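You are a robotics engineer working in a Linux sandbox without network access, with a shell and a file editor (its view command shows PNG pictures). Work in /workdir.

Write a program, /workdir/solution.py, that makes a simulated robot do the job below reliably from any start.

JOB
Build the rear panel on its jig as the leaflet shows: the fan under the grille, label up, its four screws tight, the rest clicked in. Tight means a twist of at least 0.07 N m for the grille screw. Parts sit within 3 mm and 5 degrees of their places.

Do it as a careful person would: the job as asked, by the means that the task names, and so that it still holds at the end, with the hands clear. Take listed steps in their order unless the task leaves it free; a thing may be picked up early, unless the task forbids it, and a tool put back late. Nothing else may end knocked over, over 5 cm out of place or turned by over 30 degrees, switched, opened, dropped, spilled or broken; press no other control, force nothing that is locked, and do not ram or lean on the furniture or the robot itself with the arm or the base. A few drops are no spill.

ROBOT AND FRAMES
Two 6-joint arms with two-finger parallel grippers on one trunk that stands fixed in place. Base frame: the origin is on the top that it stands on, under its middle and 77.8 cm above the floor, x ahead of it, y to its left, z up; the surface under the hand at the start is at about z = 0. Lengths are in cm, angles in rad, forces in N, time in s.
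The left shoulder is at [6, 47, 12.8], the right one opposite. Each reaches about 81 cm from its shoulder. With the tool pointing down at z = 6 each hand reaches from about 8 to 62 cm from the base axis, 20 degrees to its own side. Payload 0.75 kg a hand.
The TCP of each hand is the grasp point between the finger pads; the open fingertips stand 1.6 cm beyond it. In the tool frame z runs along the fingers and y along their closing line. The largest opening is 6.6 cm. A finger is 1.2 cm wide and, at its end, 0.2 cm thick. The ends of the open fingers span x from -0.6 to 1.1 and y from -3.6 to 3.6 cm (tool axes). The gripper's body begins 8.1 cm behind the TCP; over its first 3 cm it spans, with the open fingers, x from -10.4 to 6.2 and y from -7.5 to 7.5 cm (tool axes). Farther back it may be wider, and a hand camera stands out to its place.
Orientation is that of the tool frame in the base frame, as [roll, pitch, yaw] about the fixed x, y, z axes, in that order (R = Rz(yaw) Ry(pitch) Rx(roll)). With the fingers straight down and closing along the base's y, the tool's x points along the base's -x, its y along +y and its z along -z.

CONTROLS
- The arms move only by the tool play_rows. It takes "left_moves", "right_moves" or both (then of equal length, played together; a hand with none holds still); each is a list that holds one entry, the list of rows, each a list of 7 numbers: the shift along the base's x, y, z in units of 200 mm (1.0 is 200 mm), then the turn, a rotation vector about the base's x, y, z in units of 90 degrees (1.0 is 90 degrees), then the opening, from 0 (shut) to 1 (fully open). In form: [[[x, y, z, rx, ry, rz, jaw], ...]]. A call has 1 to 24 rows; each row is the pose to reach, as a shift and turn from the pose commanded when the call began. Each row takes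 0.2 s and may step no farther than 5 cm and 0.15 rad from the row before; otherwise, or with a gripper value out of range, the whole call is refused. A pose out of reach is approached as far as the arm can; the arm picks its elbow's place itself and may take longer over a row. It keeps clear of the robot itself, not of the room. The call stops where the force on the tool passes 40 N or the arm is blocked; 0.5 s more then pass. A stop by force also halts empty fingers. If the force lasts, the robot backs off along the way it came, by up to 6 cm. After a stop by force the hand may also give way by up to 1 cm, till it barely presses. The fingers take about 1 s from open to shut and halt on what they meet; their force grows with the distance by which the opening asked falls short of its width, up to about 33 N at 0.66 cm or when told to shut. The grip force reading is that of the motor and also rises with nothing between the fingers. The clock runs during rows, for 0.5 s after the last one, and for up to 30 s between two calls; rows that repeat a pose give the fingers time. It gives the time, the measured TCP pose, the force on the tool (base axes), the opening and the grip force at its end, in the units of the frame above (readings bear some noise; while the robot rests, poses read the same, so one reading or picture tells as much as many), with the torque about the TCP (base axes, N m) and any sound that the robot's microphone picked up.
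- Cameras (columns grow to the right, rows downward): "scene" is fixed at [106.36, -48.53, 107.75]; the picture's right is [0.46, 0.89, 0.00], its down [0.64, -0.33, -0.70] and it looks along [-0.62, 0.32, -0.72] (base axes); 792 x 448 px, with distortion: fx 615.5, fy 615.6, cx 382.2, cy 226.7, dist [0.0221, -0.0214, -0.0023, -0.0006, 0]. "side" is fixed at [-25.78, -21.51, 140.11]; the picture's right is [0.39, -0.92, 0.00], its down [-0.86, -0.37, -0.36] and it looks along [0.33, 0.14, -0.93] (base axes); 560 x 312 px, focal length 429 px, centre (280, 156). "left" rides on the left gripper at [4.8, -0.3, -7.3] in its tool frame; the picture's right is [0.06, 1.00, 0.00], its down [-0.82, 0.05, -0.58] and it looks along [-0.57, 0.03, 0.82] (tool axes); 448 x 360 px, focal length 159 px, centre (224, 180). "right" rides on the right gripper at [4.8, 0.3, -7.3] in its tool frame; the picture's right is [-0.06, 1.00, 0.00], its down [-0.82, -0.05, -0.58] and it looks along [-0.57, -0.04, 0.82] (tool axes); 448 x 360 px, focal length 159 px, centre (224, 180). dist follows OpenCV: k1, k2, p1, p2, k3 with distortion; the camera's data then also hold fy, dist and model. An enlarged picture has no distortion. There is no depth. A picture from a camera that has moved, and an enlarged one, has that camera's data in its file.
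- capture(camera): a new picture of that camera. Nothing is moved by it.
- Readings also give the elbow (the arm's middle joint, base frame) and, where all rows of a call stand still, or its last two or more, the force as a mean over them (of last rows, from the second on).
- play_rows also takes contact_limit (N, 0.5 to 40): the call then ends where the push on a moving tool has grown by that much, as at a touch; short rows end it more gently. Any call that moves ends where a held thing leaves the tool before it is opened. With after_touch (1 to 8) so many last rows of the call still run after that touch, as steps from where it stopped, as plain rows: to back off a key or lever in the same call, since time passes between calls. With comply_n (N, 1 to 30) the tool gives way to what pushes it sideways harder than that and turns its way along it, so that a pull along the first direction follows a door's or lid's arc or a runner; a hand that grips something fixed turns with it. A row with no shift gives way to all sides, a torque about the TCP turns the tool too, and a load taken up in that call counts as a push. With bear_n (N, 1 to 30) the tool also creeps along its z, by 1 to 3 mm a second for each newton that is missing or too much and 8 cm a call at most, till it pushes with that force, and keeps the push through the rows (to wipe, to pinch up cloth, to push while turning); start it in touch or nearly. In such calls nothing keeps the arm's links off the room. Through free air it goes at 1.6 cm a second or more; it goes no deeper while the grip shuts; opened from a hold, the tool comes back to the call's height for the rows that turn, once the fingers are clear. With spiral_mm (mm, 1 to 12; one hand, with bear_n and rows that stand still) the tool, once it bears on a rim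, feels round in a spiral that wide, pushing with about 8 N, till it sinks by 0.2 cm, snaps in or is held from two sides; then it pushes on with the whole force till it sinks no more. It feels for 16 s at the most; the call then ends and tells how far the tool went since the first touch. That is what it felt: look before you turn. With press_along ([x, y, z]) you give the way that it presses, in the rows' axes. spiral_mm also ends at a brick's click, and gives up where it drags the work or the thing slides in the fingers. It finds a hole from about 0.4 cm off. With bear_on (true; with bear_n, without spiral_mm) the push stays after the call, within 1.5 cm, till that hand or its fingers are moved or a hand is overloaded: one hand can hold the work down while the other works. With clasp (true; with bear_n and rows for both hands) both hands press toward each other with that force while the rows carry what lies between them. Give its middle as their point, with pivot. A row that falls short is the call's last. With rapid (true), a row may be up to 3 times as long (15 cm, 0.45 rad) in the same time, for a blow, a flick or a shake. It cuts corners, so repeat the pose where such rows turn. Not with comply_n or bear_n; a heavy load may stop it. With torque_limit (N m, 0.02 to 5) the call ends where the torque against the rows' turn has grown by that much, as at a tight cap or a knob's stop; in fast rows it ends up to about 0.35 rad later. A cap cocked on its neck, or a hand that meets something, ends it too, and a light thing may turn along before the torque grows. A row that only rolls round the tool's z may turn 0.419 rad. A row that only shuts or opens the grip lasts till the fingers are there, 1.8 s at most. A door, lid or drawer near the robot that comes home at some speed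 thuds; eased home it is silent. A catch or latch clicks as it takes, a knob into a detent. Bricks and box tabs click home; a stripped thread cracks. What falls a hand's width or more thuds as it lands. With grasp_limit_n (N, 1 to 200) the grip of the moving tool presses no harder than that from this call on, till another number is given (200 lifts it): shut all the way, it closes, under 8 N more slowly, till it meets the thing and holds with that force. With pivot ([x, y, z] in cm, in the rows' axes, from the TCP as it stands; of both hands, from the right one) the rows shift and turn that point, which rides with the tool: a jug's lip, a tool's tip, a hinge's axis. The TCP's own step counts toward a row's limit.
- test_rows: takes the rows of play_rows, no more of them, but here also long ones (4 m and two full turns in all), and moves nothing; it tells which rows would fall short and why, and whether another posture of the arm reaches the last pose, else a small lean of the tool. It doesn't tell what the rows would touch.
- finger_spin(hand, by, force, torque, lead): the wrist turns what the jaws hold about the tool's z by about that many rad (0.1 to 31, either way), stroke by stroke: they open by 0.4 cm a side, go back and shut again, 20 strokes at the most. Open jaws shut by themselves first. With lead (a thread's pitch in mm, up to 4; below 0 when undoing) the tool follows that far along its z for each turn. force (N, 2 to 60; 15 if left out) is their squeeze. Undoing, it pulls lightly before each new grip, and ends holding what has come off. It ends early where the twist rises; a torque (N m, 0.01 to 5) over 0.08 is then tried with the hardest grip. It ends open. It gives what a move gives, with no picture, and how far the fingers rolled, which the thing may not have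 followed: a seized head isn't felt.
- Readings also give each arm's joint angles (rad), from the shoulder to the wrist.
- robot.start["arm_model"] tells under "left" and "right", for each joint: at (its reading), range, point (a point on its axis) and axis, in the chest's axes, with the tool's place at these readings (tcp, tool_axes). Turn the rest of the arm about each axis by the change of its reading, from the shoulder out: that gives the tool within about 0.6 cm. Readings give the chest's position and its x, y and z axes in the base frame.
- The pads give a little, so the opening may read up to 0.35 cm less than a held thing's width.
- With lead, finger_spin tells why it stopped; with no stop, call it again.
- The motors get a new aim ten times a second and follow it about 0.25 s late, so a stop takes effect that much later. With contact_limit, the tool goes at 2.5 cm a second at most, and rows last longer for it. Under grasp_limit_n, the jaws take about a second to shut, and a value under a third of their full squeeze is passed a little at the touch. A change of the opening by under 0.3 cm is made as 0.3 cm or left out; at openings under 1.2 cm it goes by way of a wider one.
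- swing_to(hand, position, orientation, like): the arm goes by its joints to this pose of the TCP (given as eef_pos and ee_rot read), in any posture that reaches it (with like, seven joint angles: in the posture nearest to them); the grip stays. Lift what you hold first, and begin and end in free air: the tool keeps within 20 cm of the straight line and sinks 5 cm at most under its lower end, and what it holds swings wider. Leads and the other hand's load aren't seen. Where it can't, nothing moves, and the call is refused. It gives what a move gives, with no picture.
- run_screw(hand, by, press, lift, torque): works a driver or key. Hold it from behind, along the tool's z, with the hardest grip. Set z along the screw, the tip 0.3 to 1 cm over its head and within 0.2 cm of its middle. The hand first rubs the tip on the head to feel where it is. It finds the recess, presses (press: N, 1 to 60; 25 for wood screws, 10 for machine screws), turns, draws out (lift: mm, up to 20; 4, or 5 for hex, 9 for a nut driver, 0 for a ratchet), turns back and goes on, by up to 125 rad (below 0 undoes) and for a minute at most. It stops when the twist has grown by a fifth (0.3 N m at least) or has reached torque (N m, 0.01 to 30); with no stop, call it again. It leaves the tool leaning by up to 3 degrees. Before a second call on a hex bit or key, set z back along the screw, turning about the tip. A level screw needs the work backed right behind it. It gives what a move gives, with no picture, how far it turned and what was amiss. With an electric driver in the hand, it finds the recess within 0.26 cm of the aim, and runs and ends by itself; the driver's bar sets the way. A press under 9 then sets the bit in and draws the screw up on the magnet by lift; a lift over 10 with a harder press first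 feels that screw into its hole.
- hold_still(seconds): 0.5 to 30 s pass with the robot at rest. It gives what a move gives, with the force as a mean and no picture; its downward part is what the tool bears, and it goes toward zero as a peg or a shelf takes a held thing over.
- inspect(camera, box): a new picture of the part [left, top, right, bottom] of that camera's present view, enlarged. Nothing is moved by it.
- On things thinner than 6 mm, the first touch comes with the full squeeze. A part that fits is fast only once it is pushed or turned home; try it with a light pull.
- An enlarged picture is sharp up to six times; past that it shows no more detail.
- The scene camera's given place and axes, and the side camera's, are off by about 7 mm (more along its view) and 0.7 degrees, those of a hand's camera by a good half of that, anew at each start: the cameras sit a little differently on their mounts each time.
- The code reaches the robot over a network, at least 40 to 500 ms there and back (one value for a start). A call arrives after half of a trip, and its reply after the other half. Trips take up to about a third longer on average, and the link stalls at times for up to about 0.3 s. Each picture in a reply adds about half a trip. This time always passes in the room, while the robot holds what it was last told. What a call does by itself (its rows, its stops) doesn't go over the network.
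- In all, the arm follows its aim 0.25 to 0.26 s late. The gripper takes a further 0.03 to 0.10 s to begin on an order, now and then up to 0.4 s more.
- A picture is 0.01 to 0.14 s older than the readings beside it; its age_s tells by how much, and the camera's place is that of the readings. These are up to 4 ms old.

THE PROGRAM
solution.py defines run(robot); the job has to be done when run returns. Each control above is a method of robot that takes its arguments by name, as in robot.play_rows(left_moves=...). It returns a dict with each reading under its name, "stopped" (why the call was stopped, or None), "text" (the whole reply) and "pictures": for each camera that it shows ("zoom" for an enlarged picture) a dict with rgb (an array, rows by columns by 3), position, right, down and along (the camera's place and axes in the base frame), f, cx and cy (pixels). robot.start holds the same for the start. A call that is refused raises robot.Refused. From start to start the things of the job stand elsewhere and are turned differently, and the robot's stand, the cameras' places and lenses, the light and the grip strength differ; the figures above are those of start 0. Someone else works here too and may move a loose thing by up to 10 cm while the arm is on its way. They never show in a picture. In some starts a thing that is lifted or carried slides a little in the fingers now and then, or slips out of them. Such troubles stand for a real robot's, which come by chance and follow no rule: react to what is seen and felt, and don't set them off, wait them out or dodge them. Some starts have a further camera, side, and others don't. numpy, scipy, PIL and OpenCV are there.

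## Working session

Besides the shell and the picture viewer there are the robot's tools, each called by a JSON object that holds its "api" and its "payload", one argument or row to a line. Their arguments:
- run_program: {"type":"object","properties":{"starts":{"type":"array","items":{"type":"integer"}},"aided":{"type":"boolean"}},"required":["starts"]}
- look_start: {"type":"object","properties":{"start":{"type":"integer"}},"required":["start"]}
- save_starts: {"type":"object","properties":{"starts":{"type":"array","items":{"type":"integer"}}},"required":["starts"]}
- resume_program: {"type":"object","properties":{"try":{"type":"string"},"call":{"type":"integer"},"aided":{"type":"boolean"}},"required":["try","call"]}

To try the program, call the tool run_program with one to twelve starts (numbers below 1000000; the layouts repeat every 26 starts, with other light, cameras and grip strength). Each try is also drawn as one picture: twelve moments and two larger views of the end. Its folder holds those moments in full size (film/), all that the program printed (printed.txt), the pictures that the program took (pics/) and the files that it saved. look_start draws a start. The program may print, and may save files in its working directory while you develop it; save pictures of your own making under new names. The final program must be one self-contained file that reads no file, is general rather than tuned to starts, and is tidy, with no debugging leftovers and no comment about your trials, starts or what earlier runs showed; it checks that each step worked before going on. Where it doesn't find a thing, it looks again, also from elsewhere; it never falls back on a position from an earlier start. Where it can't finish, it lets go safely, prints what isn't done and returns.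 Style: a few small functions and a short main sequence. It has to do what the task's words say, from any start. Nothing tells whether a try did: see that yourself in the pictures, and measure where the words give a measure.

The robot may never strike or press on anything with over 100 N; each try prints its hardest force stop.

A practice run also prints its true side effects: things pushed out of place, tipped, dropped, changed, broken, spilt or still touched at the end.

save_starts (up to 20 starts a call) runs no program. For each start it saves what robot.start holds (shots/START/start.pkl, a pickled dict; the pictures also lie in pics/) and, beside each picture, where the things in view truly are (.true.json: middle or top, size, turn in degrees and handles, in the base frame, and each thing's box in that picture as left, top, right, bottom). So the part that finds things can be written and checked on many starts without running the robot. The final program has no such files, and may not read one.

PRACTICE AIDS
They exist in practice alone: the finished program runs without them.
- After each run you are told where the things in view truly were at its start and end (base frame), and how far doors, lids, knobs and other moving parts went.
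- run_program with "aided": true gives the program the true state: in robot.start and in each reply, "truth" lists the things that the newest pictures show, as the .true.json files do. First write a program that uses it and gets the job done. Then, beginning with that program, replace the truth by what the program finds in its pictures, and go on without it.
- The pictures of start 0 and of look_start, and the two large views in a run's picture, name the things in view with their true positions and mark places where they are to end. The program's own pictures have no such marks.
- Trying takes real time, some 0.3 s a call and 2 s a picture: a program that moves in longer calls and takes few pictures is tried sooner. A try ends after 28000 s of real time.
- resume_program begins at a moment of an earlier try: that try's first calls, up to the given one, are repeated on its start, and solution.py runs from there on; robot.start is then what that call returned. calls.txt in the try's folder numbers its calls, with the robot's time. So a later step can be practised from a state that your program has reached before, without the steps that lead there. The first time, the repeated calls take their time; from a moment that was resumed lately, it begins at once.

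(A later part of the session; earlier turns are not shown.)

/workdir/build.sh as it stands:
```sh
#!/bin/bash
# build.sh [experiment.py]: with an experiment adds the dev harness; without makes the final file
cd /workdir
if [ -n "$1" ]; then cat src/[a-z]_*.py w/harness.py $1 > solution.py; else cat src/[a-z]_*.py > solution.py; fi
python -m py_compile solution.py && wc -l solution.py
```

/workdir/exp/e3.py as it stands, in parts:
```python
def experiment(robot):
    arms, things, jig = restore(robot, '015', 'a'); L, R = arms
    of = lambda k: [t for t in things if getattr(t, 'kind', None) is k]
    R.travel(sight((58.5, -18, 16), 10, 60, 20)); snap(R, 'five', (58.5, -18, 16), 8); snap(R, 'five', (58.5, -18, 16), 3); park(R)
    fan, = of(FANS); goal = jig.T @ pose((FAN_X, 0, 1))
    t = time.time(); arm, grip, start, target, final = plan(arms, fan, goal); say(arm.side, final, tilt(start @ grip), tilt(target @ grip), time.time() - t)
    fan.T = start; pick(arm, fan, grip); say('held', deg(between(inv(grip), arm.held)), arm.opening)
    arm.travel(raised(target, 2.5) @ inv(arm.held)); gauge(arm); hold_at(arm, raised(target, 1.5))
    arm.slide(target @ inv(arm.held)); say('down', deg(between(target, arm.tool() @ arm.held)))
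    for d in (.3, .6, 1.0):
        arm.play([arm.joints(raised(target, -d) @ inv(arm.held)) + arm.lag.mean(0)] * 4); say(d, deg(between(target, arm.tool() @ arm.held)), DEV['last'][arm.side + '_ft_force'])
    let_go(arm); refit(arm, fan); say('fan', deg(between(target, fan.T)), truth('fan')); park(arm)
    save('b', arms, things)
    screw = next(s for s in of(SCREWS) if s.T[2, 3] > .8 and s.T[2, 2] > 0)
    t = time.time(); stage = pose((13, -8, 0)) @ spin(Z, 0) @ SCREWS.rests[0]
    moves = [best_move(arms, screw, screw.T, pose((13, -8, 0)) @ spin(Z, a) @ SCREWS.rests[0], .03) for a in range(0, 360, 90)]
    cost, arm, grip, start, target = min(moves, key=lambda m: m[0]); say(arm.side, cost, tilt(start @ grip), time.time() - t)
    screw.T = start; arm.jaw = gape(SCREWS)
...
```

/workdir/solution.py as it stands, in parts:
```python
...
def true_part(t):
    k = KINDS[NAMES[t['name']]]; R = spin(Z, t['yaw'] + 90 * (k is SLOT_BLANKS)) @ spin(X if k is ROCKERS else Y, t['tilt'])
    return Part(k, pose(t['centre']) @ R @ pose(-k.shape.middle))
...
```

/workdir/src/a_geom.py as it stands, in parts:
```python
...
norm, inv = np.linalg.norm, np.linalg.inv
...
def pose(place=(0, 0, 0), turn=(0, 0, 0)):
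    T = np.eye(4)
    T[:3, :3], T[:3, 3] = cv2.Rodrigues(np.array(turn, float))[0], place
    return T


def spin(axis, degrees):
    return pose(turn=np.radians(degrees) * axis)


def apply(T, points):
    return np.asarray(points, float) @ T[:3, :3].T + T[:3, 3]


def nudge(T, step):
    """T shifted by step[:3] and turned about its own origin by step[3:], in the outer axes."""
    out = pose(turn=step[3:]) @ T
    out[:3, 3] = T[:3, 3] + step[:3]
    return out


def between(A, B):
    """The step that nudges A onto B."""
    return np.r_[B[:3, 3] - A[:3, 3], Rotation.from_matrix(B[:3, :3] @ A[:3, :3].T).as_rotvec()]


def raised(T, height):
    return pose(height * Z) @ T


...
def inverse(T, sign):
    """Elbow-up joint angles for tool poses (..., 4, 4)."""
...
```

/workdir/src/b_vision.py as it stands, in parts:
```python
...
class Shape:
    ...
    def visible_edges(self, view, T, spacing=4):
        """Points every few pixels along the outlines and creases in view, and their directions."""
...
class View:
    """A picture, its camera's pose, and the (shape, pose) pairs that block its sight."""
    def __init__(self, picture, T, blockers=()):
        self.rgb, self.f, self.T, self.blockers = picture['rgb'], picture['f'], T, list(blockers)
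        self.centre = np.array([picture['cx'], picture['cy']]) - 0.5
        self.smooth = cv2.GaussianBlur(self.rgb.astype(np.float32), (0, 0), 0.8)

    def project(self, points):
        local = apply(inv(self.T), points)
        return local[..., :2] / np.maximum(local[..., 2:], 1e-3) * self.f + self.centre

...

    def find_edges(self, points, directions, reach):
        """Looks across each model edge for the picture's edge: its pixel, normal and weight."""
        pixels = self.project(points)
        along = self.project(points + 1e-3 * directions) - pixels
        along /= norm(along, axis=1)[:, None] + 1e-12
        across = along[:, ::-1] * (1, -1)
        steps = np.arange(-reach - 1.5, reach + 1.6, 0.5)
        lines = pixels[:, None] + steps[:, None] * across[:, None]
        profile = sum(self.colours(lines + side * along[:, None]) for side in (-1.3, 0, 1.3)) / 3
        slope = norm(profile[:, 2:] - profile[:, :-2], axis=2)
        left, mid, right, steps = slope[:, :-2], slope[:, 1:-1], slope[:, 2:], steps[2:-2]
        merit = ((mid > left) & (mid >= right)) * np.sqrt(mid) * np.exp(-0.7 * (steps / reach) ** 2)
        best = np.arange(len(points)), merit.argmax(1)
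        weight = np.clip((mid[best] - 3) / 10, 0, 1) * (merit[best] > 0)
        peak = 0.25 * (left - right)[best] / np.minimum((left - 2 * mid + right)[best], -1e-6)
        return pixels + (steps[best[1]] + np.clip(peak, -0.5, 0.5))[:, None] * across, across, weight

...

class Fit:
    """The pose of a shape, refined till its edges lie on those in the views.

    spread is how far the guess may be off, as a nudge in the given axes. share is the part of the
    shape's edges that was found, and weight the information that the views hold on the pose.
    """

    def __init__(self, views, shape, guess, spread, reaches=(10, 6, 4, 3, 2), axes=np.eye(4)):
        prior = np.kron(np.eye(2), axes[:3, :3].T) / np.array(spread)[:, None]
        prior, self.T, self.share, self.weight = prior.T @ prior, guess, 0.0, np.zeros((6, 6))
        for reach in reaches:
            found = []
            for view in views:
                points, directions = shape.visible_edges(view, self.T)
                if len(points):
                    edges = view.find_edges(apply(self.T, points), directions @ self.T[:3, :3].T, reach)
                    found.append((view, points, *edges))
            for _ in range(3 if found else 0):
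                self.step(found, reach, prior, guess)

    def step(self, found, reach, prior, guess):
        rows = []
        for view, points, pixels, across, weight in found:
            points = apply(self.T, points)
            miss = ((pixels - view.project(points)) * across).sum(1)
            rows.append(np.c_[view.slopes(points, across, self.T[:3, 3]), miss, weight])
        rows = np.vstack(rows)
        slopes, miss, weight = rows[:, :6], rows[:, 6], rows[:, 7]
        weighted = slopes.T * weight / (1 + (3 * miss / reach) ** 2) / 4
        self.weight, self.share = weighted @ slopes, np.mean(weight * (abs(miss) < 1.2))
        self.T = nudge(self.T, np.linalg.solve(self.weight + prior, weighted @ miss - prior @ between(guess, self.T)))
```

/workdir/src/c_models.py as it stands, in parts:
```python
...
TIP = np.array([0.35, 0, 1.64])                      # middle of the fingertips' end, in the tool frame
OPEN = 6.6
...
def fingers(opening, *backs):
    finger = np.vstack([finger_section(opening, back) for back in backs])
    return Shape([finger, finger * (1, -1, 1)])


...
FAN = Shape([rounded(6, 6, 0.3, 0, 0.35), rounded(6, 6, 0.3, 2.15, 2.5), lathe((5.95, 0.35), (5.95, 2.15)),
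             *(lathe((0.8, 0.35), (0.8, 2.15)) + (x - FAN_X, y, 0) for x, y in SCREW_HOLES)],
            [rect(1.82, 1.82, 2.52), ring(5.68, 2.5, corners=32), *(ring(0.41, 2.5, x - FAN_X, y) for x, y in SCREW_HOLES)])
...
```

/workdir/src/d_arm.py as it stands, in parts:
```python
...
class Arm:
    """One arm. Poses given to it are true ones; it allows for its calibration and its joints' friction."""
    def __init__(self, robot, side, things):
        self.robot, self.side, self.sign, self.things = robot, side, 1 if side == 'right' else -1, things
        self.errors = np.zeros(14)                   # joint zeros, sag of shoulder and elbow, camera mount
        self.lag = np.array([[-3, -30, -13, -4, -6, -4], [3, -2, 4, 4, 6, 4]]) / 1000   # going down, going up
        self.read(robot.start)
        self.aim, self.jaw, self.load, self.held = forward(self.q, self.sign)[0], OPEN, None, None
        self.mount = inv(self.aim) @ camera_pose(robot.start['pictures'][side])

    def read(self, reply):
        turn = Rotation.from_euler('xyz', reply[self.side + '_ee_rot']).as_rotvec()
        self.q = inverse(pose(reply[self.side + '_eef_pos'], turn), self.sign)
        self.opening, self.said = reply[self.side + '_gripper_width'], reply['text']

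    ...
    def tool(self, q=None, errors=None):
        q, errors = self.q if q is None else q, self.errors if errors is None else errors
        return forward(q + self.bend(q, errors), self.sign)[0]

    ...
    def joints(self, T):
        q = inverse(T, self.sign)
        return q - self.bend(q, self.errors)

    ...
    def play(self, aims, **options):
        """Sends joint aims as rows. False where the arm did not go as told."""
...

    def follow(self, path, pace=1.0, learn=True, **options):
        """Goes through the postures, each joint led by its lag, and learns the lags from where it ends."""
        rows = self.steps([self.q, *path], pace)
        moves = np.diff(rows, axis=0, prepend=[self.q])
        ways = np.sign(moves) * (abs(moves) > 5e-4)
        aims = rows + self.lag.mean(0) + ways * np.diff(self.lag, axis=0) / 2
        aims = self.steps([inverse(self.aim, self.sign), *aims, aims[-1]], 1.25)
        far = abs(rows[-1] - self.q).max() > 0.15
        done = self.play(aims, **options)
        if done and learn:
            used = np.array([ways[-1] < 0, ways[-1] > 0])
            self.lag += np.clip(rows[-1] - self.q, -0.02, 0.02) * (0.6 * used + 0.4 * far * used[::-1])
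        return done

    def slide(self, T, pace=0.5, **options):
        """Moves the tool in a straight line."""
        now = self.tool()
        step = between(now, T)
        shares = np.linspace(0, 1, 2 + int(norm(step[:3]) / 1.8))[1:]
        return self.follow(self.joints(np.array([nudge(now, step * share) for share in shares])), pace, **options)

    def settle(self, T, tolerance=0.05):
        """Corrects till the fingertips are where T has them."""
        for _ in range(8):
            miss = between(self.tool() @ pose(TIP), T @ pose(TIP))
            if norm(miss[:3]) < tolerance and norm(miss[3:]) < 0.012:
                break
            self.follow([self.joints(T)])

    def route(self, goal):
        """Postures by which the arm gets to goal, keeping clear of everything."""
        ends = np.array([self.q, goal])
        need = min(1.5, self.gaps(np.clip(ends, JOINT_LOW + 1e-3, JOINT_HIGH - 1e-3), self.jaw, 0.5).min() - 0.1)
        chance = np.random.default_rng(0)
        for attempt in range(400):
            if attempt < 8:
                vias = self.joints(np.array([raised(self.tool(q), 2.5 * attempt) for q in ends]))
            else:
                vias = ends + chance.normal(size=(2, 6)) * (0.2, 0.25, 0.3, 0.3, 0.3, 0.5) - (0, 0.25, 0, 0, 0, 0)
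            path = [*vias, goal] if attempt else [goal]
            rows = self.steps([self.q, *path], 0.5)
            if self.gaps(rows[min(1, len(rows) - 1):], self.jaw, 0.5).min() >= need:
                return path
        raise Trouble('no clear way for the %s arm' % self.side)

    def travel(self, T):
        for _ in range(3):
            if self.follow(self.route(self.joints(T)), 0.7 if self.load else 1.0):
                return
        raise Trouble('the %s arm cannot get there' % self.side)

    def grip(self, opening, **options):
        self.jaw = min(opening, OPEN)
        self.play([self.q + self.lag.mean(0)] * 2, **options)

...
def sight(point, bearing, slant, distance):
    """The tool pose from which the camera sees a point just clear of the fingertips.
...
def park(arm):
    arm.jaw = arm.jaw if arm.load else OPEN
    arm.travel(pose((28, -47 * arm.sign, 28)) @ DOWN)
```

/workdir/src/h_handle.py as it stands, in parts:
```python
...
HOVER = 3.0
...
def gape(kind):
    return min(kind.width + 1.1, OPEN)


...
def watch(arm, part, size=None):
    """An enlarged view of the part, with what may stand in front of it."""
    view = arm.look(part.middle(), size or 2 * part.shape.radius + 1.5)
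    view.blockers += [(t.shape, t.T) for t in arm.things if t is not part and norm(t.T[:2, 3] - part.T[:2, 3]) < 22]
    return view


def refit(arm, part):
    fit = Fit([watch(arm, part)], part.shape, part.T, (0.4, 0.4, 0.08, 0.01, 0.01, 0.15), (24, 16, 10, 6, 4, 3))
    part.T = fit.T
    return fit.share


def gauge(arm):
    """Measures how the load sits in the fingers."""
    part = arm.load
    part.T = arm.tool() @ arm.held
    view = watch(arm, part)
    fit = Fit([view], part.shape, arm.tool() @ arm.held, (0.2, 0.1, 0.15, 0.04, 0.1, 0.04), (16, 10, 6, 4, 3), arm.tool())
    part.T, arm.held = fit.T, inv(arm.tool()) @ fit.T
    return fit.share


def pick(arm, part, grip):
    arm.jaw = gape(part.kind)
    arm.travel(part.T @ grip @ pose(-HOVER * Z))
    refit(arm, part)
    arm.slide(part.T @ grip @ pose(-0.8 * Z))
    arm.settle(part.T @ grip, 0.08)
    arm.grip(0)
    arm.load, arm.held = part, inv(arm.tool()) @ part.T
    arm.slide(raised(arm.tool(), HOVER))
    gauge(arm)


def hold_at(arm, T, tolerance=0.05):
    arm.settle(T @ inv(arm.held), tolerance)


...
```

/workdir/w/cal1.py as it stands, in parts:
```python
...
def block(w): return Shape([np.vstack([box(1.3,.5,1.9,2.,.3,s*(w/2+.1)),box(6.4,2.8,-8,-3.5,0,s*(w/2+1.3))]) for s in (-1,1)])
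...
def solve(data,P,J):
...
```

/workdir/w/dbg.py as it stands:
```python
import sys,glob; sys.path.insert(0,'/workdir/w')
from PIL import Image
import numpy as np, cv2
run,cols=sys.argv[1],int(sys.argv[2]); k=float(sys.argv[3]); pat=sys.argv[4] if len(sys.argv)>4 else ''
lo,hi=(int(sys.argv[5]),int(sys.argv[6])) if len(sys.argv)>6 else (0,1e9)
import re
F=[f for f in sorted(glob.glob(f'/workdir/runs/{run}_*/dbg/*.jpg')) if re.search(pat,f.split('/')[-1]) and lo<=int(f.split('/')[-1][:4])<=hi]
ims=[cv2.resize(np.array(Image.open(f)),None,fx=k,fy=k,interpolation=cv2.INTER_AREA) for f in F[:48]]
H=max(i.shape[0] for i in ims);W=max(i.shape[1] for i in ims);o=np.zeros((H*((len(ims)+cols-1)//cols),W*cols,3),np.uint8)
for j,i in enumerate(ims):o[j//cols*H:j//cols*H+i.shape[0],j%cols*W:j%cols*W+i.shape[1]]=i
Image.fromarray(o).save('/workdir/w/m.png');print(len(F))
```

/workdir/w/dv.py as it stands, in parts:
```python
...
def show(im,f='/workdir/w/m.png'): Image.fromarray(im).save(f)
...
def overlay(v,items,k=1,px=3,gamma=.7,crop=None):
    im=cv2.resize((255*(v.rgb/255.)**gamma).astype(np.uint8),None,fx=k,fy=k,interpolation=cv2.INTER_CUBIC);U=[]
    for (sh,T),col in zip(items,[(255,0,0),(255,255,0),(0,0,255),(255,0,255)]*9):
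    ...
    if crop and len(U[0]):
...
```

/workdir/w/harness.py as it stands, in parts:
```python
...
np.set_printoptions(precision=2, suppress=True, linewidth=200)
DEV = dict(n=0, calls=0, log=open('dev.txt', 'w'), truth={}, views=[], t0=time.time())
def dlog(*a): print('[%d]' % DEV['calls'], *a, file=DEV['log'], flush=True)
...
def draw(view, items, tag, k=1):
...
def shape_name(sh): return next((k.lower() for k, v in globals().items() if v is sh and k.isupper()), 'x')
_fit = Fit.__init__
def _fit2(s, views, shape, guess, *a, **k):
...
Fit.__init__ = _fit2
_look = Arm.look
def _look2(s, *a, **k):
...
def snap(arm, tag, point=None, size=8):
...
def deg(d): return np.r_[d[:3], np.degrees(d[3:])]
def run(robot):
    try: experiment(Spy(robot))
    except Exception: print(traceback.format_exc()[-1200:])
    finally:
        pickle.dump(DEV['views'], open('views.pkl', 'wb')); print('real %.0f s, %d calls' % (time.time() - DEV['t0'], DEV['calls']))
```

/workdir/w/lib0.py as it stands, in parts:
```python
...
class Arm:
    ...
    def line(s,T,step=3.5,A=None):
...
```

```bash
cd /workdir && grep RES runs/018_start0/dev.txt | cut -d' ' -f3- | sed 's/cmd \[[^]]*\]//' | tr -s ' '
```

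```text
A is [-0.9 3.3 -5.2 17.7 8. -0.4] q [-1 8 7 0 5 -2] [-3 11 5 0 5 -2]
A is [-0.9 3.2 -5.3 17.7 8. -0.4] q [-1 8 7 0 5 -1] [-1 11 4 0 5 -2]
A is [-0.9 3.1 -5.3 17.7 8. -0.4] q [-1 8 6 0 5 -1] [-1 11 4 0 5 -2]
A is [-0.9 3. -5.4 17.7 8. -0.4] q [-1 9 6 0 5 -1] [-1 11 4 0 5 -2]
A is [-0.9 2.9 -5.5 17.7 8. -0.4] q [-1 9 6 0 5 -1] [-1 11 4 0 3 -2]
A is [-1. 2.8 -5.6 17.7 8. -0.4] q [-1 9 6 0 4 -1] [-1 11 4 0 3 -2]
B is [-0.9 2.5 -5.6 17.7 8. -0.4] q [-1 10 4 0 5 -1] [-1 11 4 0 3 -2]
B is [-0.9 2.5 -5.7 17.7 8. -0.4] q [-1 11 4 0 5 -1] [-1 13 4 0 3 -2]
B is [-0.9 2.4 -5.8 17.7 8. -1.4] q [ 0 11 4 0 5 -2] [-1 13 4 0 3 -2]
B is [-0.8 2.1 -6. 15.7 7.9 -1.3] q [-1 11 5 1 2 -2] [-1 13 4 0 1 -2]
B is [-0.8 2.3 -6.1 15.7 7.9 -1.3] q [-1 11 6 1 1 -2] [-1 13 4 0 1 -2]
B is [-0.8 2.3 -6.2 15.7 7.9 -1.3] q [-1 11 6 1 1 -2] [-1 13 4 0 0 -2]
B is [-0.4 1.6 -6.3 11.8 5.8 -1.2] q [-1 10 6 0 -4 -2] [-1 13 5 0 -4 -2]
B is [-0.4 1.7 -6.5 11.8 5.8 -1.2] q [-1 10 7 0 -4 -2] [-1 13 5 0 -4 -2]
B is [-0.5 1.7 -6.8 13.8 5.9 -1.3] q [ 0 12 6 -1 -3 -2] [-1 14 5 0 -4 -2]
B is [-0.5 1.3 -7.3 12.8 5.8 0.8] q [ 0 13 6 0 -5 0] [-1 14 5 0 -6 -2]
C is [-0.2 0.8 -7.2 9.9 3.7 -0.2] q [ 0 12 7 -1 -8 0] [-1 14 5 0 -7 -2]
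C is [-1. 2. -8. 13.8 5.9 0.7] q [ 0 12 11 0 -7 1] [ 1 14 9 0 -7 0]
C is [-0.6 1.3 -7.5 11.8 5.8 -0.2] q [ 0 12 8 0 -7 -1] [ 1 14 7 0 -7 0]
C is [-0.7 1.2 -6.8 11.8 5.8 -0.2] q [ 0 12 6 0 -5 0] [ 1 14 4 0 -6 0]
C is [-0.9 1.6 -7.3 13.8 5.9 -0.3] q [ 0 12 7 0 -5 0] [ 1 14 5 0 -6 0]
C is [-1. 1.7 -8.3 13.8 5.9 -0.3] q [ 1 13 10 0 -8 0] [ 1 14 9 0 -7 0]
C is [-0.9 1.2 -7.2 12.8 4.8 -0.2] q [ 1 12 7 -1 -5 1] [ 1 14 5 0 -6 0]
C is [-1.1 1.4 -7.5 11.8 5.8 0.8] q [ 1 11 9 0 -7 1] [ 1 14 5 0 -6 0]
D is [-0.7 1.4 -8. 13.8 5.9 0.7] q [ 0 14 7 0 -6 1] [ 1 16 7 0 -6 0]
D is [-0.8 1.5 -8.2 13.8 5.9 0.7] q [ 0 14 8 0 -7 1] [ 1 16 7 0 -7 0]
D is [-0.8 1.7 -8.5 13.8 5.9 0.7] q [ 0 13 10 0 -8 1] [ 1 16 7 0 -7 0]
D is [-0.9 2. -8.5 15.8 6. 0.7] q [ 0 14 10 -1 -6 1] [ 1 16 9 0 -7 0]
D is [-0.9 2. -8.6 15.8 6. 0.7] q [ 0 14 10 -1 -7 1] [ 1 16 9 0 -7 0]
D is [-0.9 1.9 -8.7 15.8 6. 0.7] q [ 1 14 9 -1 -7 2] [ 1 16 9 0 -7 0]
D is [-0.9 1.8 -8.7 15.8 6. 5.7] q [ 1 14 9 -1 -7 7] [ 1 16 7 0 -7 4]
D is [-0.8 1.7 -8.7 15.8 6. 5.7] q [ 0 15 8 -1 -6 6] [ 1 16 7 0 -7 4]
E is [-0.7 1.7 -8.8 15.8 6. 5.7] q [ 0 15 8 -1 -7 6] [ 1 18 7 0 -7 5]
E is [-0.5 1.7 -8.9 15.8 6. 5.7] q [ 0 15 8 -1 -7 6] [-1 18 5 0 -7 5]
E is [-0.4 1.7 -9.3 15.7 8. 5.7] q [-1 16 8 1 -7 4] [-1 20 5 0 -6 5]
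E is [-0.4 1.7 -9.5 16.7 8.1 6.6] q [-1 17 8 0 -6 5] [-1 20 5 0 -6 5]
```

```bash
cd /workdir && python - <<'E'
s=open('src/b_vision.py').read()
i=s.index('class Fit:')
s=s[:i]+'''class Fit:
    """The pose of a shape, refined till its edges lie on those in the view.

    spread is how far the guess may be off, as a nudge of the frame axes. share is the part of the
    shape's edges that was found, and weight the information that the view holds on the pose.
    """

    def __init__(self, view, shape, guess, spread, reaches, axes=None, start=None):
        prior = inv(nudges(guess, spread, axes))
        prior, self.share, self.weight = prior.T @ prior, 0.0, np.zeros((6, 6))
        self.T = guess if start is None else start
        for reach in reaches:
            points, directions = shape.visible_edges(view, self.T)
            if not len(points):
                break
            pixels, across, found = view.find_edges(apply(self.T, points), directions @ self.T[:3, :3].T, reach)
            for _ in range(3):
                miss = ((pixels - view.project(apply(self.T, points))) * across).sum(1)
                slopes = view.slopes(apply(self.T, points), across, self.T[:3, 3])
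                weighted = slopes.T * found / (1 + (3 * miss / reach) ** 2) / 4
                self.weight, self.share = weighted @ slopes, np.mean(found * (abs(miss) < 1.5))
                pull = weighted @ miss - prior @ between(guess, self.T)
                self.T = nudge(self.T, np.linalg.solve(self.weight + prior, pull))


def nudges(T, spread, axes):
    """As columns, the nudges of T that come of nudging the frame axes by each part of the spread."""
    axes = pose(T[:3, 3]) if axes is None else axes
    R = axes[:3, :3]
    return np.block([[R, np.cross(R.T, T[:3, 3] - axes[:3, 3]).T], [0 * R, R]]) * spread


def seek(view, shape, guess, spread, axes=None):
    """The best fit from the likeliest of many poses scattered round the guess."""
    points, directions = shape.visible_edges(view, guess, 7)
    steps = np.random.default_rng(0).normal(size=(1500, 6)) @ nudges(guess, spread, axes).T
    if len(points):
        points, directions = apply(guess, points), directions @ guess[:3, :3].T
        moved = points + steps[:, None, :3] + np.cross(steps[:, None, 3:], points - guess[:3, 3])
        along = view.project(points + 1e-3 * directions) - view.project(points)
        steps = steps[np.argsort(-view.edginess(view.project(moved), along).mean(1))]
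    starts = [guess] + [nudge(guess, step) for step in steps[:4]]
    return max((Fit(view, shape, guess, spread, (7, 5, 3, 3), axes, start) for start in starts), key=lambda fit: fit.share)
'''
s=s.replace('''    def find_edges(self, points, directions, reach):''','''    def edginess(self, pixels, along):
        """How clearly an edge runs near each pixel in the direction given for it, from 0 to 1."""
        if self.edges is None:
            down, right = np.gradient(self.smooth, axis=(0, 1))
            slopes = [norm(down * np.cos(a) - right * np.sin(a), axis=2) for a in np.arange(8) * np.pi / 8]
            clear = np.clip((2 * np.array(slopes) - np.roll(slopes, 4, 0) - 3) / 10, 0, 1)
            self.edges = np.array([cv2.GaussianBlur(cv2.dilate(e, np.ones((3, 3))), (0, 0), 2) for e in clear])
        u, v = np.moveaxis(np.clip(pixels, 0, np.array(self.rgb.shape[1::-1]) - 1).round().astype(int), -1, 0)
        return self.edges[(np.arctan2(along[:, 1], along[:, 0]) * 8 / np.pi).round().astype(int) % 8, v, u]

    def find_edges(self, points, directions, reach):''')
s=s.replace("self.smooth = cv2.GaussianBlur(self.rgb.astype(np.float32), (0, 0), 0.8)","self.smooth, self.edges = cv2.GaussianBlur(self.rgb.astype(np.float32), (0, 0), 0.8), None")
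open('src/b_vision.py','w').write(s)
s=open('src/e_calib.py').read().replace('Fit([view],','Fit(view,')
open('src/e_calib.py','w').write(s)
s=open('w/harness.py').read()
a=s.index('_fit = Fit.__init__');b=s.index('_look = Arm.look')
s=s[:a]+'''_seek = seek
def seek(view, shape, guess, *a, **k):
    f = _seek(view, shape, guess, *a, **k); d = between(guess, f.T); d[3:] *= 57.3
    dlog('fit', shape_name(shape), 'share %.2f' % f.share, 'moved', d, 'at', f.T[:3, 3])
    DEV['fits'].append(dict(view=len(DEV['views']) - 1, shape=shape_name(shape), guess=guess, args=a, T=f.T, share=f.share, blockers=[(shape_name(s), T) for s, T in view.blockers]))
    draw(view, [(shape, f.T)], '%s %.2f' % (shape_name(shape), f.share))
    return f
'''+s[b:]
s=s.replace("views=[], t0","views=[], fits=[], t0").replace("pickle.dump(DEV['views'], open('views.pkl', 'wb'));","pickle.dump(DEV['views'], open('views.pkl', 'wb')); pickle.dump(DEV['fits'], open('fits.pkl', 'wb'));")
open('w/harness.py','w').write(s)

s=open('src/d_arm.py').read()
a=s.index('    def follow(');b=s.index('    def route(')
s=s[:a]+'''    def follow(self, path, pace=1.0, learn=True, **options):
        """Goes through the postures, each joint led by its lag, and learns the lags from where it ends."""
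        rows = self.steps([self.q, *path], pace)
        moves = np.diff(rows, axis=0, prepend=[self.q])
        ways = np.sign(moves) * (abs(moves) > 3e-4)
        aims = rows + self.lag.mean(0) + ways * np.diff(self.lag, axis=0) / 2
        first = inverse(self.aim, self.sign)
        aims = self.steps([first, (first + aims[0]) / 2, *aims, aims[-1]], 1.25)
        far = abs(rows[-1] - self.q).max() > 0.15
        done = self.play(aims, **options)
        if done and learn:
            used = np.array([ways[-1] < 0, ways[-1] > 0])
            self.lag += np.clip(rows[-1] - self.q, -0.015, 0.015) * (0.45 * used + (0.3 if far else 0.15) * used[::-1])
        return done

    def slide(self, T, pace=0.5, **options):
        """Moves the tool in a straight line."""
        now = self.tool()
        step = between(now, T)
        shares = np.linspace(0, 1, 2 + int(norm(step[:3]) / 1.8))[1:]
        return self.follow(self.joints(np.array([nudge(now, step * share) for share in shares])), pace, **options)

    def settle(self, T, tolerance=0.05, point=TIP):
        """Corrects till that point of the tool is where T has it, stirring as few joints as will do."""
        weights = np.repeat([1, 6], 3)
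        for _ in range(12):
            now, *stirred = self.tool(self.q + 1e-3 * np.eye(7, 6, -1)) @ pose(point)
            miss = between(now, T @ pose(point)) * weights
            if norm(miss[:3]) < tolerance and norm(miss[3:]) < 0.08:
                break
            slopes = 1e3 * np.array([between(now, other) * weights for other in stirred]).T
            choices = [slopes * used for used in product((0, 1), repeat=6) if any(used)]
            best = min(choices, key=lambda J: norm(J @ np.linalg.pinv(J) @ miss - miss) ** 2 + norm(0.0012 * J) ** 2)
            self.follow([self.q + np.linalg.pinv(best) @ miss])

'''+s[b:]
s=s.replace("[[-3, -30, -13, -4, -6, -4], [3, -2, 4, 4, 6, 4]]","[[-2, -32, -11, -3, -4, -3], [2, -2, 1, 3, 4, 3]]")
s=s.replace('''        self.jaw = min(opening, OPEN)
        self.play([self.q + self.lag.mean(0)] * 2, **options)''','''        self.jaw = min(opening, OPEN)
        self.play([self.q + self.lag.mean(0)] * 3, **options)''')
open('src/d_arm.py','w').write(s)

s=open('src/h_handle.py').read()
a=s.index('def refit(');b=s.index('def hold_at(')
s=s[:a]+'''def refit(arm, part):
    fit = seek(watch(arm, part), part.shape, part.T, (0.3, 0.3, 0.08, 0.01, 0.01, 0.08))
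    part.T = fit.T
    return fit.share


def gauge(arm):
    """Measures how the load sits in the fingers."""
    part = arm.load
    part.T = arm.tool() @ arm.held
    view = watch(arm, part)
    fit = seek(view, part.shape, arm.tool() @ arm.held, (0.15, 0.08, 0.1, 0.04, 0.08, 0.04), arm.tool() @ pose(TIP - 0.5 * Z))
    part.T, arm.held = fit.T, inv(arm.tool()) @ fit.T
    return fit.share


def pick(arm, part, grip):
    arm.jaw = gape(part.kind)
    arm.travel(part.T @ grip @ pose(-HOVER * Z))
    refit(arm, part)
    arm.settle(part.T @ grip @ pose(-1.8 * Z), 0.1)
    arm.slide(part.T @ grip, 0.2, learn=False)
    dlog('down', deg(between(part.T @ grip @ pose(TIP), arm.tool() @ pose(TIP))))
    arm.settle(part.T @ grip, 0.08)
    arm.grip(0)
    arm.load, arm.held = part, inv(arm.tool()) @ part.T
    arm.slide(raised(arm.tool(), HOVER))
    gauge(arm)


'''+s[b:]
s=s.replace("    arm.settle(T @ inv(arm.held), tolerance)","    arm.settle(T @ inv(arm.held), tolerance, arm.held[:3, 3])")
open('src/h_handle.py','w').write(s)
s=open('exp/e3.py').read()
s=s.replace("    R.travel(sight((58.5, -18, 16), 10, 60, 20)); snap(R, 'five', (58.5, -18, 16), 8); snap(R, 'five', (58.5, -18, 16), 3); park(R)\n","    for a in arms: a.lag = np.array([[-2, -32, -11, -3, -4, -3], [2, -2, 1, 3, 4, 3]]) / 1000\n")
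s=s.replace("arm.slide(target @ inv(arm.held));","arm.slide(target @ inv(arm.held), .2, learn=False);").replace("(.3, .6, 1.0)","(.3, .6)")
open('exp/e3.py','w').write(s)
E
./build.sh exp/e3.py; cat > w/t3.py <<'E'
from dv import *
V=pickle.load(open('../runs/016_start0/views.pkl','rb'))[2]
v=View(V,V['T'],[(fingers(V['w'],0,5.9,9),V['tool'])]);G=pose((15.1,-4.4,0))@spin(Z,-85)
rng=np.random.default_rng(1)
for k in range(8):
    t=time.time();g=nudge(G,rng.normal(size=6)*(.3,.3,0,0,0,.08)*(k>0));f=seek(v,FAN,g,(0.3, 0.3, 0.08, 0.01, 0.01, 0.08));print(between(G,g)[[0,1,5]],between(G,f.T),round(f.share,2),round(time.time()-t,2))
show(overlay(v,[(FAN,f.T)],2))
E
cd w && python t3.py
```

```text
974 solution.py
[0. 0. 0.] [ 0.691  0.123  0.036 -0.005 -0.002 -0.004] 0.9 0.2
[-0.161  0.174  0.044] [ 0.691  0.123  0.036 -0.005 -0.002 -0.004] 0.9 0.11
[-0.221 -0.049 -0.023] [ 0.306  0.084  0.022 -0.009 -0.005 -0.002] 0.45 0.11
[-0.235 -0.077  0.081] [ 0.691  0.123  0.036 -0.005 -0.002 -0.004] 0.9 0.12
[-0.813 -0.567  0.017] [-0.765 -0.009  0.014 -0.013 -0.    -0.002] 0.33 0.12
[ 0.635 -0.334  0.053] [ 0.692  0.123  0.036 -0.005 -0.003 -0.004] 0.9 0.11
[-0.154 -0.494 -0.055] [ 0.037  0.061  0.024 -0.01  -0.002 -0.003] 0.41 0.12
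[-0.022 -0.283 -0.041] [ 0.691  0.123  0.036 -0.005 -0.002 -0.004] 0.9 0.12
```

View /workdir/w/m.png

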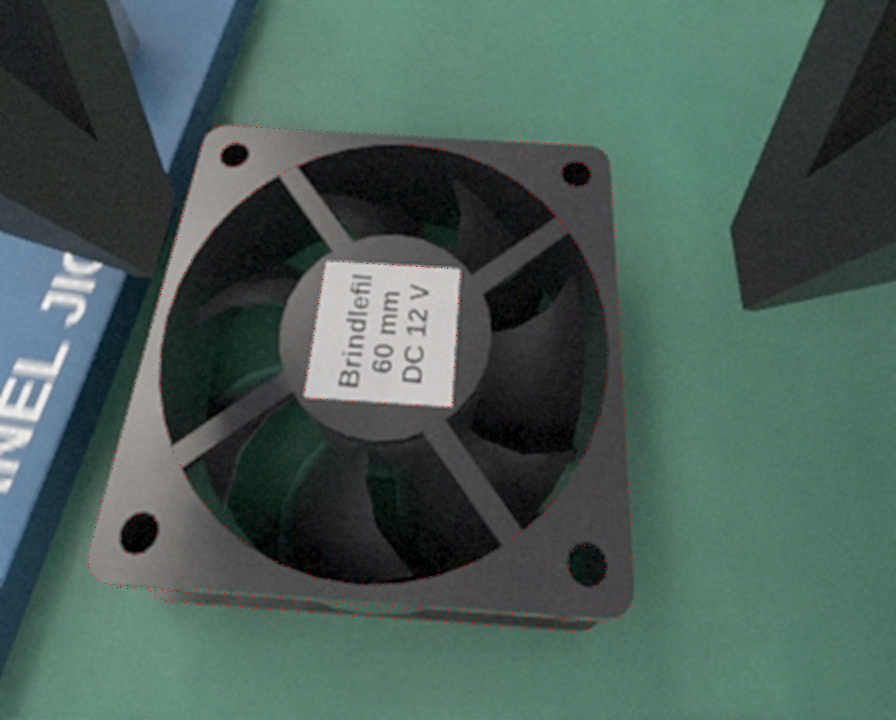

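```bash
cd /workdir/w && cat > t4.py <<'E'
import os,json;os.chdir('/tmp')
exec(open('/workdir/solution.py').read())
seek=_seek
V=pickle.load(open('/workdir/runs/013_start0/views.pkl','rb'))
for v in V:
    view=View(v,v['T'],[(fingers(v['w'],0,5.9,9),v['tool'])]);out=[]
    for t in v['truth']:
        if t['name'] in('exhaust fan','port blank','slot blank','rear panel','grommet'):
            p=true_part(t)
            if len(p.shape.visible_edges(view,p.T,2)[0])<(60 if t['name']!='grommet' else 22):continue
            f=seek(view,p.shape,p.T,(.5,.5,.01,.001,.001,.02))
            if f.share>.7:out.append('%s%s %s'%(t['name'][:4],np.round(t['centre'][:2]).astype(int),between(p.T,f.T)[:2].round(2)))
    print(v['side'][0],v['tag'][:3],' '.join(out[:5]))
E
python t4.py
```

```text
l cal exha[15 -4] [-0.23  1.28] rear[40  2] [-0.92  1.68] slot[18 15] [-0.96  1.36]
l cal rear[40  2] [-0.1   0.54] port[33 26] [-0.83  0.36] slot[49 24] [-0.98  0.66] slot[18 15] [-0.8  -0.14]
l cal exha[15 -4] [0.5  0.06] rear[40  2] [0.02 0.31]
l cal exha[15 -4] [ 0.94 -0.02] rear[40  2] [0.86 0.07] port[33 26] [0.76 0.07] slot[18 15] [0.82 0.05]
l cal exha[15 -4] [0.88 0.13] rear[40  2] [0.79 0.16]
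l cal exha[15 -4] [0.91 0.23] slot[18 15] [0.85 0.09]
l cal exha[15 -4] [0.81 0.17] rear[40  2] [0.79 0.21] port[33 26] [ 0.32 -0.04]
l cal rear[40  2] [0.71 0.18] port[33 26] [ 0.23 -0.44] slot[18 15] [0.72 0.03]
l cal exha[15 -4] [0.91 0.18] rear[40  2] [0.57 0.17] grom[ 15 -30] [ 0.55 -0.06]
l cal exha[15 -4] [0.87 0.2 ] slot[18 15] [0.85 0.04]
l cal exha[15 -4] [0.8  0.29] rear[40  2] [0.76 0.23] slot[18 15] [0.8  0.26]
l cal exha[15 -4] [0.88 0.29]
l cal grom[ 23 -47] [0.86 0.12] grom[ 15 -30] [0.84 0.21]
r cal exha[15 -4] [ 0.63 -1.77] rear[40  2] [-0.19 -1.3 ]
r cal exha[15 -4] [1.25 0.08] rear[40  2] [ 1.1  -0.14] port[33 26] [ 0.56 -0.59]
r cal exha[15 -4] [1.27 0.72] rear[40  2] [1.45 0.89]
r cal rear[40  2] [0.77 0.37] port[33 26] [ 0.44 -0.25] slot[18 15] [0.77 0.15]
r cal exha[15 -4] [ 0.81 -0.06]
r cal exha[15 -4] [0.69 0.08] rear[40  2] [0.6  0.18] port[33 26] [ 0.46 -0.19] slot[49 24] [ 0.21 -0.24]
r cal exha[15 -4] [0.65 0.14] rear[40  2] [0.68 0.22] slot[22 27] [0.56 0.08] slot[18 15] [0.7  0.09]
r cal exha[15 -4] [0.72 0.15] rear[40  2] [0.72 0.2 ] grom[ 15 -30] [0.59 0.24] slot[18 15] [0.63 0.16]
r cal exha[15 -4] [0.66 0.11] rear[40  2] [0.68 0.2 ] grom[ 15 -30] [0.45 0.07]
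r cal exha[15 -4] [0.69 0.09] rear[40  2] [0.59 0.18]
r cal rear[40  2] [0.53 0.3 ]
r cal rear[40  2] [0.55 0.26]
l sur slot[22 27] [0.7  0.16]
l sur port[33 26] [0.78 0.32] slot[41 38] [0.73 0.28]
l sur rear[40  2] [0.72 0.14] port[33 26] [0.68 0.26] slot[49 24] [0.31 0.6 ] slot[41 38] [0.6  0.23]
l sur exha[15 -4] [0.67 0.25] port[33 26] [0.61 0.25] slot[49 24] [0.35 0.29] slot[41 38] [0.53 0.18] slot[22 27] [0.59 0.16]
l sur rear[40  2] [0.59 0.14] port[33 26] [0.57 0.25] slot[22 27] [0.63 0.16]
l sur exha[15 -4] [0.71 0.16] rear[40  2] [0.52 0.13] port[33 26] [0.48 0.07] grom[ 15 -30] [0.53 0.2 ] slot[22 27] [0.64 0.04]
l sur exha[15 -4] [0.73 0.15] rear[40  2] [0.71 0.15] port[33 26] [0.7  0.08] slot[41 38] [ 0.64 -0.08] slot[22 27] [0.73 0.08]
l sur exha[15 -4] [0.75 0.11] rear[40  2] [0.91 0.12] slot[49 24] [0.54 0.05] slot[41 38] [ 0.65 -0.16] slot[18 15] [0.7  0.09]
r sur exha[15 -4] [ 0.63 -0.16] grom[ 23 -47] [0.7  0.02] grom[ 15 -30] [ 0.65 -0.08]
r sur rear[40  2] [ 0.64 -0.14] grom[ 23 -47] [ 0.82 -0.13] grom[ 15 -30] [ 0.33 -0.06]
r sur rear[40  2] [0.68 0.17] grom[ 23 -47] [0.75 0.18]
r sur exha[15 -4] [ 0.74 -0.01] rear[40  2] [0.7  0.13] grom[ 23 -47] [ 0.79 -0.01] grom[ 15 -30] [0.75 0.07]
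r sur exha[15 -4] [0.68 0.06] grom[ 15 -30] [0.71 0.16]
r sur exha[15 -4] [0.65 0.16] rear[40  2] [0.61 0.19] grom[ 23 -47] [0.65 0.17] grom[ 15 -30] [0.68 0.16]
r sur exha[15 -4] [0.67 0.12] rear[40  2] [0.68 0.22] grom[ 23 -47] [0.44 0.16]
```

```bash
cd /workdir && sed -i "s/    of = lambda k/    for t in things[4:]: t.T = pose((.68, .15, 0)) @ t.T\n    of = lambda k/" exp/e3.py && ./build.sh exp/e3.py
```

```text
975 solution.py
```

{"api": "resume_program", "payload": {
  "try": "015_start0",
  "call": 172,
  "aided": true
}}

```text
start 0: the program ran to its end; ended at 433 s after 67 calls; force stops 0; side effects: none; picture: runs/019_start0/film.png
truly, at the start (base frame, cm): exhaust fan middle [15.1, -4.4, 1.3], turned -85.0 degrees; rear panel middle [40.4, 1.8, 0.8], turned -90.0 degrees; grille screw middle [32.8, -8.6, 0.7], turned 41.0 degrees; grille screw middle [26.7, -5.8, 1.4], turned -34.0 degrees; grille screw middle [36.3, -19.0, 0.4], turned 0.0 degrees; power inlet middle [33.5, 45.3, 1.3], turned 176.0 degrees; snap-in rocker middle [25.5, 34.8, 0.8], turned -49.0 degrees; port blank middle [33.0, 25.5, 0.9], turned -155.0 degrees; grommet middle [22.8, -46.9, 0.7], turned 113.0 degrees; grommet middle [14.6, -30.0, 0.7], turned 161.0 degrees; slot blank middle [49.0, 23.5, 0.9], turned -67.0 degrees; slot blank middle [40.6, 37.5, 0.9], turned 177.0 degrees; slot blank middle [21.9, 27.4, 0.9], turned -115.0 degrees; slot blank middle [17.6, 15.4, 0.9], turned -177.0 degrees; cross screwdriver middle [34.5, -28.6, 10.1], turned -90.0 degrees; rear panel leaflet middle [59.3, -2.6, 13.3], turned -89.0 degrees
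truly, at the end (base frame, cm): exhaust fan middle [25.8, 6.0, 2.3], turned -90.0 degrees; rear panel middle [43.5, -1.3, 0.8], turned -89.0 degrees; grille screw middle [32.8, -8.6, 0.7], turned 41.0 degrees; grille screw middle [36.3, -19.0, 0.4], turned 0.0 degrees; power inlet middle [33.5, 45.3, 1.3], turned 176.0 degrees; snap-in rocker middle [25.5, 34.8, 0.8], turned -49.0 degrees; port blank middle [33.0, 25.5, 0.9], turned -155.0 degrees; grommet middle [22.8, -46.9, 0.7], turned 113.0 degrees; grommet middle [14.6, -30.0, 0.7], turned 161.0 degrees; slot blank middle [49.0, 23.5, 0.9], turned -67.0 degrees; slot blank middle [40.6, 37.5, 0.9], turned 177.0 degrees; slot blank middle [21.9, 27.4, 0.9], turned -115.0 degrees; slot blank middle [17.6, 15.4, 0.9], turned -177.0 degrees; exhaust fan rotor middle [25.8, 6.0, 2.2], turned to -0.0 degrees (shut 0.0, open 360.0); electric cross screwdriver middle [34.4, -37.3, 15.9], turned -90.0 degrees; way bar (green end pushed in: it drives in; red: o middle [33.9, -37.3, 10.8], slid to 0.5 (shut -0.5, open 0.5)
truly, parts that move: way bar (green end pushed in: it drives in; red: o slides from -5 (shut) to 5 (open) mm: 5 at the start, 5 to 5 on the way, 5 at the end; exhaust fan rotor turns from 0 (shut) to 360 (open) degrees: 0 at the start, 0 to 0 on the way, -0 at the end
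[172] left True 0.0 0.0 0.4177985191345215
[186] held [-0.06 -0.01 -0.    0.25 -0.41 -0.12] 5.91
[195] down [ 0.   -0.01  0.07 -0.05  0.12  0.21]
[196] 0.3 [-0.01 -0.02  0.04 -0.04  0.17  0.03] [2.2, -2.1, 0.5]
[197] 0.6 [ 0.   -0.06  0.02 -0.21  0.16 -0.08] [0.2, 1.4, 2.3]
[200] fan [ 0.03 -0.05  0.02 -0.09  0.11 -0.12] [([25.8, 6.0, 2.3], -90.0, 0)]
checkpoint b 201
[201] right -0.47000853229645473 2.9999999999999227 11.942272663116455
[214] 0.78
[222] [([12.6, -8.2, 0.4], -49.0, 75), ([36.3, -19.0, 0.4], 0.0, 75), ([34.5, -28.6, 10.1], -90.0, 1)]
checkpoint c 223
[223] left True 0.0 0.0 [ 0.35 -4.92  1.94]
Traceback (most recent call last):
  File "solution.py", line 940, in run
    try: experiment(Spy(robot))
         ~~~~~~~~~~^^^^^^^^^^^^
  File "solution.py", line 973, in experiment
    pick(arm, panel, grip); say('held', deg(between(inv(grip), arm.held)), arm.opening, truth('panel'), DEV['last'][arm.side + '_ft_force'])
                                                                                                        ~~~~~~~~~~~^^^^^^^^^^^^^^^^^^^^^^^^
KeyError: 'left_ft_force'

real 53 s, 239 calls
```

```bash
cd /workdir && python w/dbg.py 019 4 .8; grep -E "fit|down" runs/019_start0/dev.txt | cut -c1-120
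```

```text
13
[174] fit fan share 0.88 moved [ 0.01 -0.04 -0.02 -0.06 -0.08 -0.23] at [15.79 -4.29  0.03]
[177] down [ 0.09  0.01 -0.18 -0.05 -0.13 -0.18]
[186] fit fan share 0.79 moved [-0.   -0.02 -0.01 -0.08  0.14  0.07] at [15.74 -3.99  2.19]
[188] fit fan share 0.80 moved [-0.    0.    0.    0.04  0.02 -0.01] at [26.35  6.21  3.41]
[195] down [ 0.   -0.01  0.07 -0.05  0.12  0.21]
[200] fit fan share 0.89 moved [ 0.03  0.01 -0.    0.12 -0.06 -0.03] at [26.52  6.1   1.02]
[216] fit screw share 0.60 moved [0.02 0.06 0.1  3.21 4.68 1.77] at [26.97 -5.09  3.97]
[218] fit screw share 0.62 moved [  0.02   0.07  -0.19 -10.2    0.06  -0.77] at [13.28 -7.09  2.33]
[225] fit panel share 0.93 moved [ 0.05  0.   -0.02 -0.3  -0.52 -0.34] at [41.13  1.95 -0.02]
[227] fit panel share 0.29 moved [ 1.04 -0.22 -0.02  0.31  0.22  8.53] at [42.17  1.73 -0.03]
[235] down [ 0.05  0.    0.07 -0.09 -0.02 -0.02]
[239] fit panel share 0.42 moved [-0.2   0.14 -0.28  4.81  3.14  0.49] at [41.88  2.07  1.79]
```

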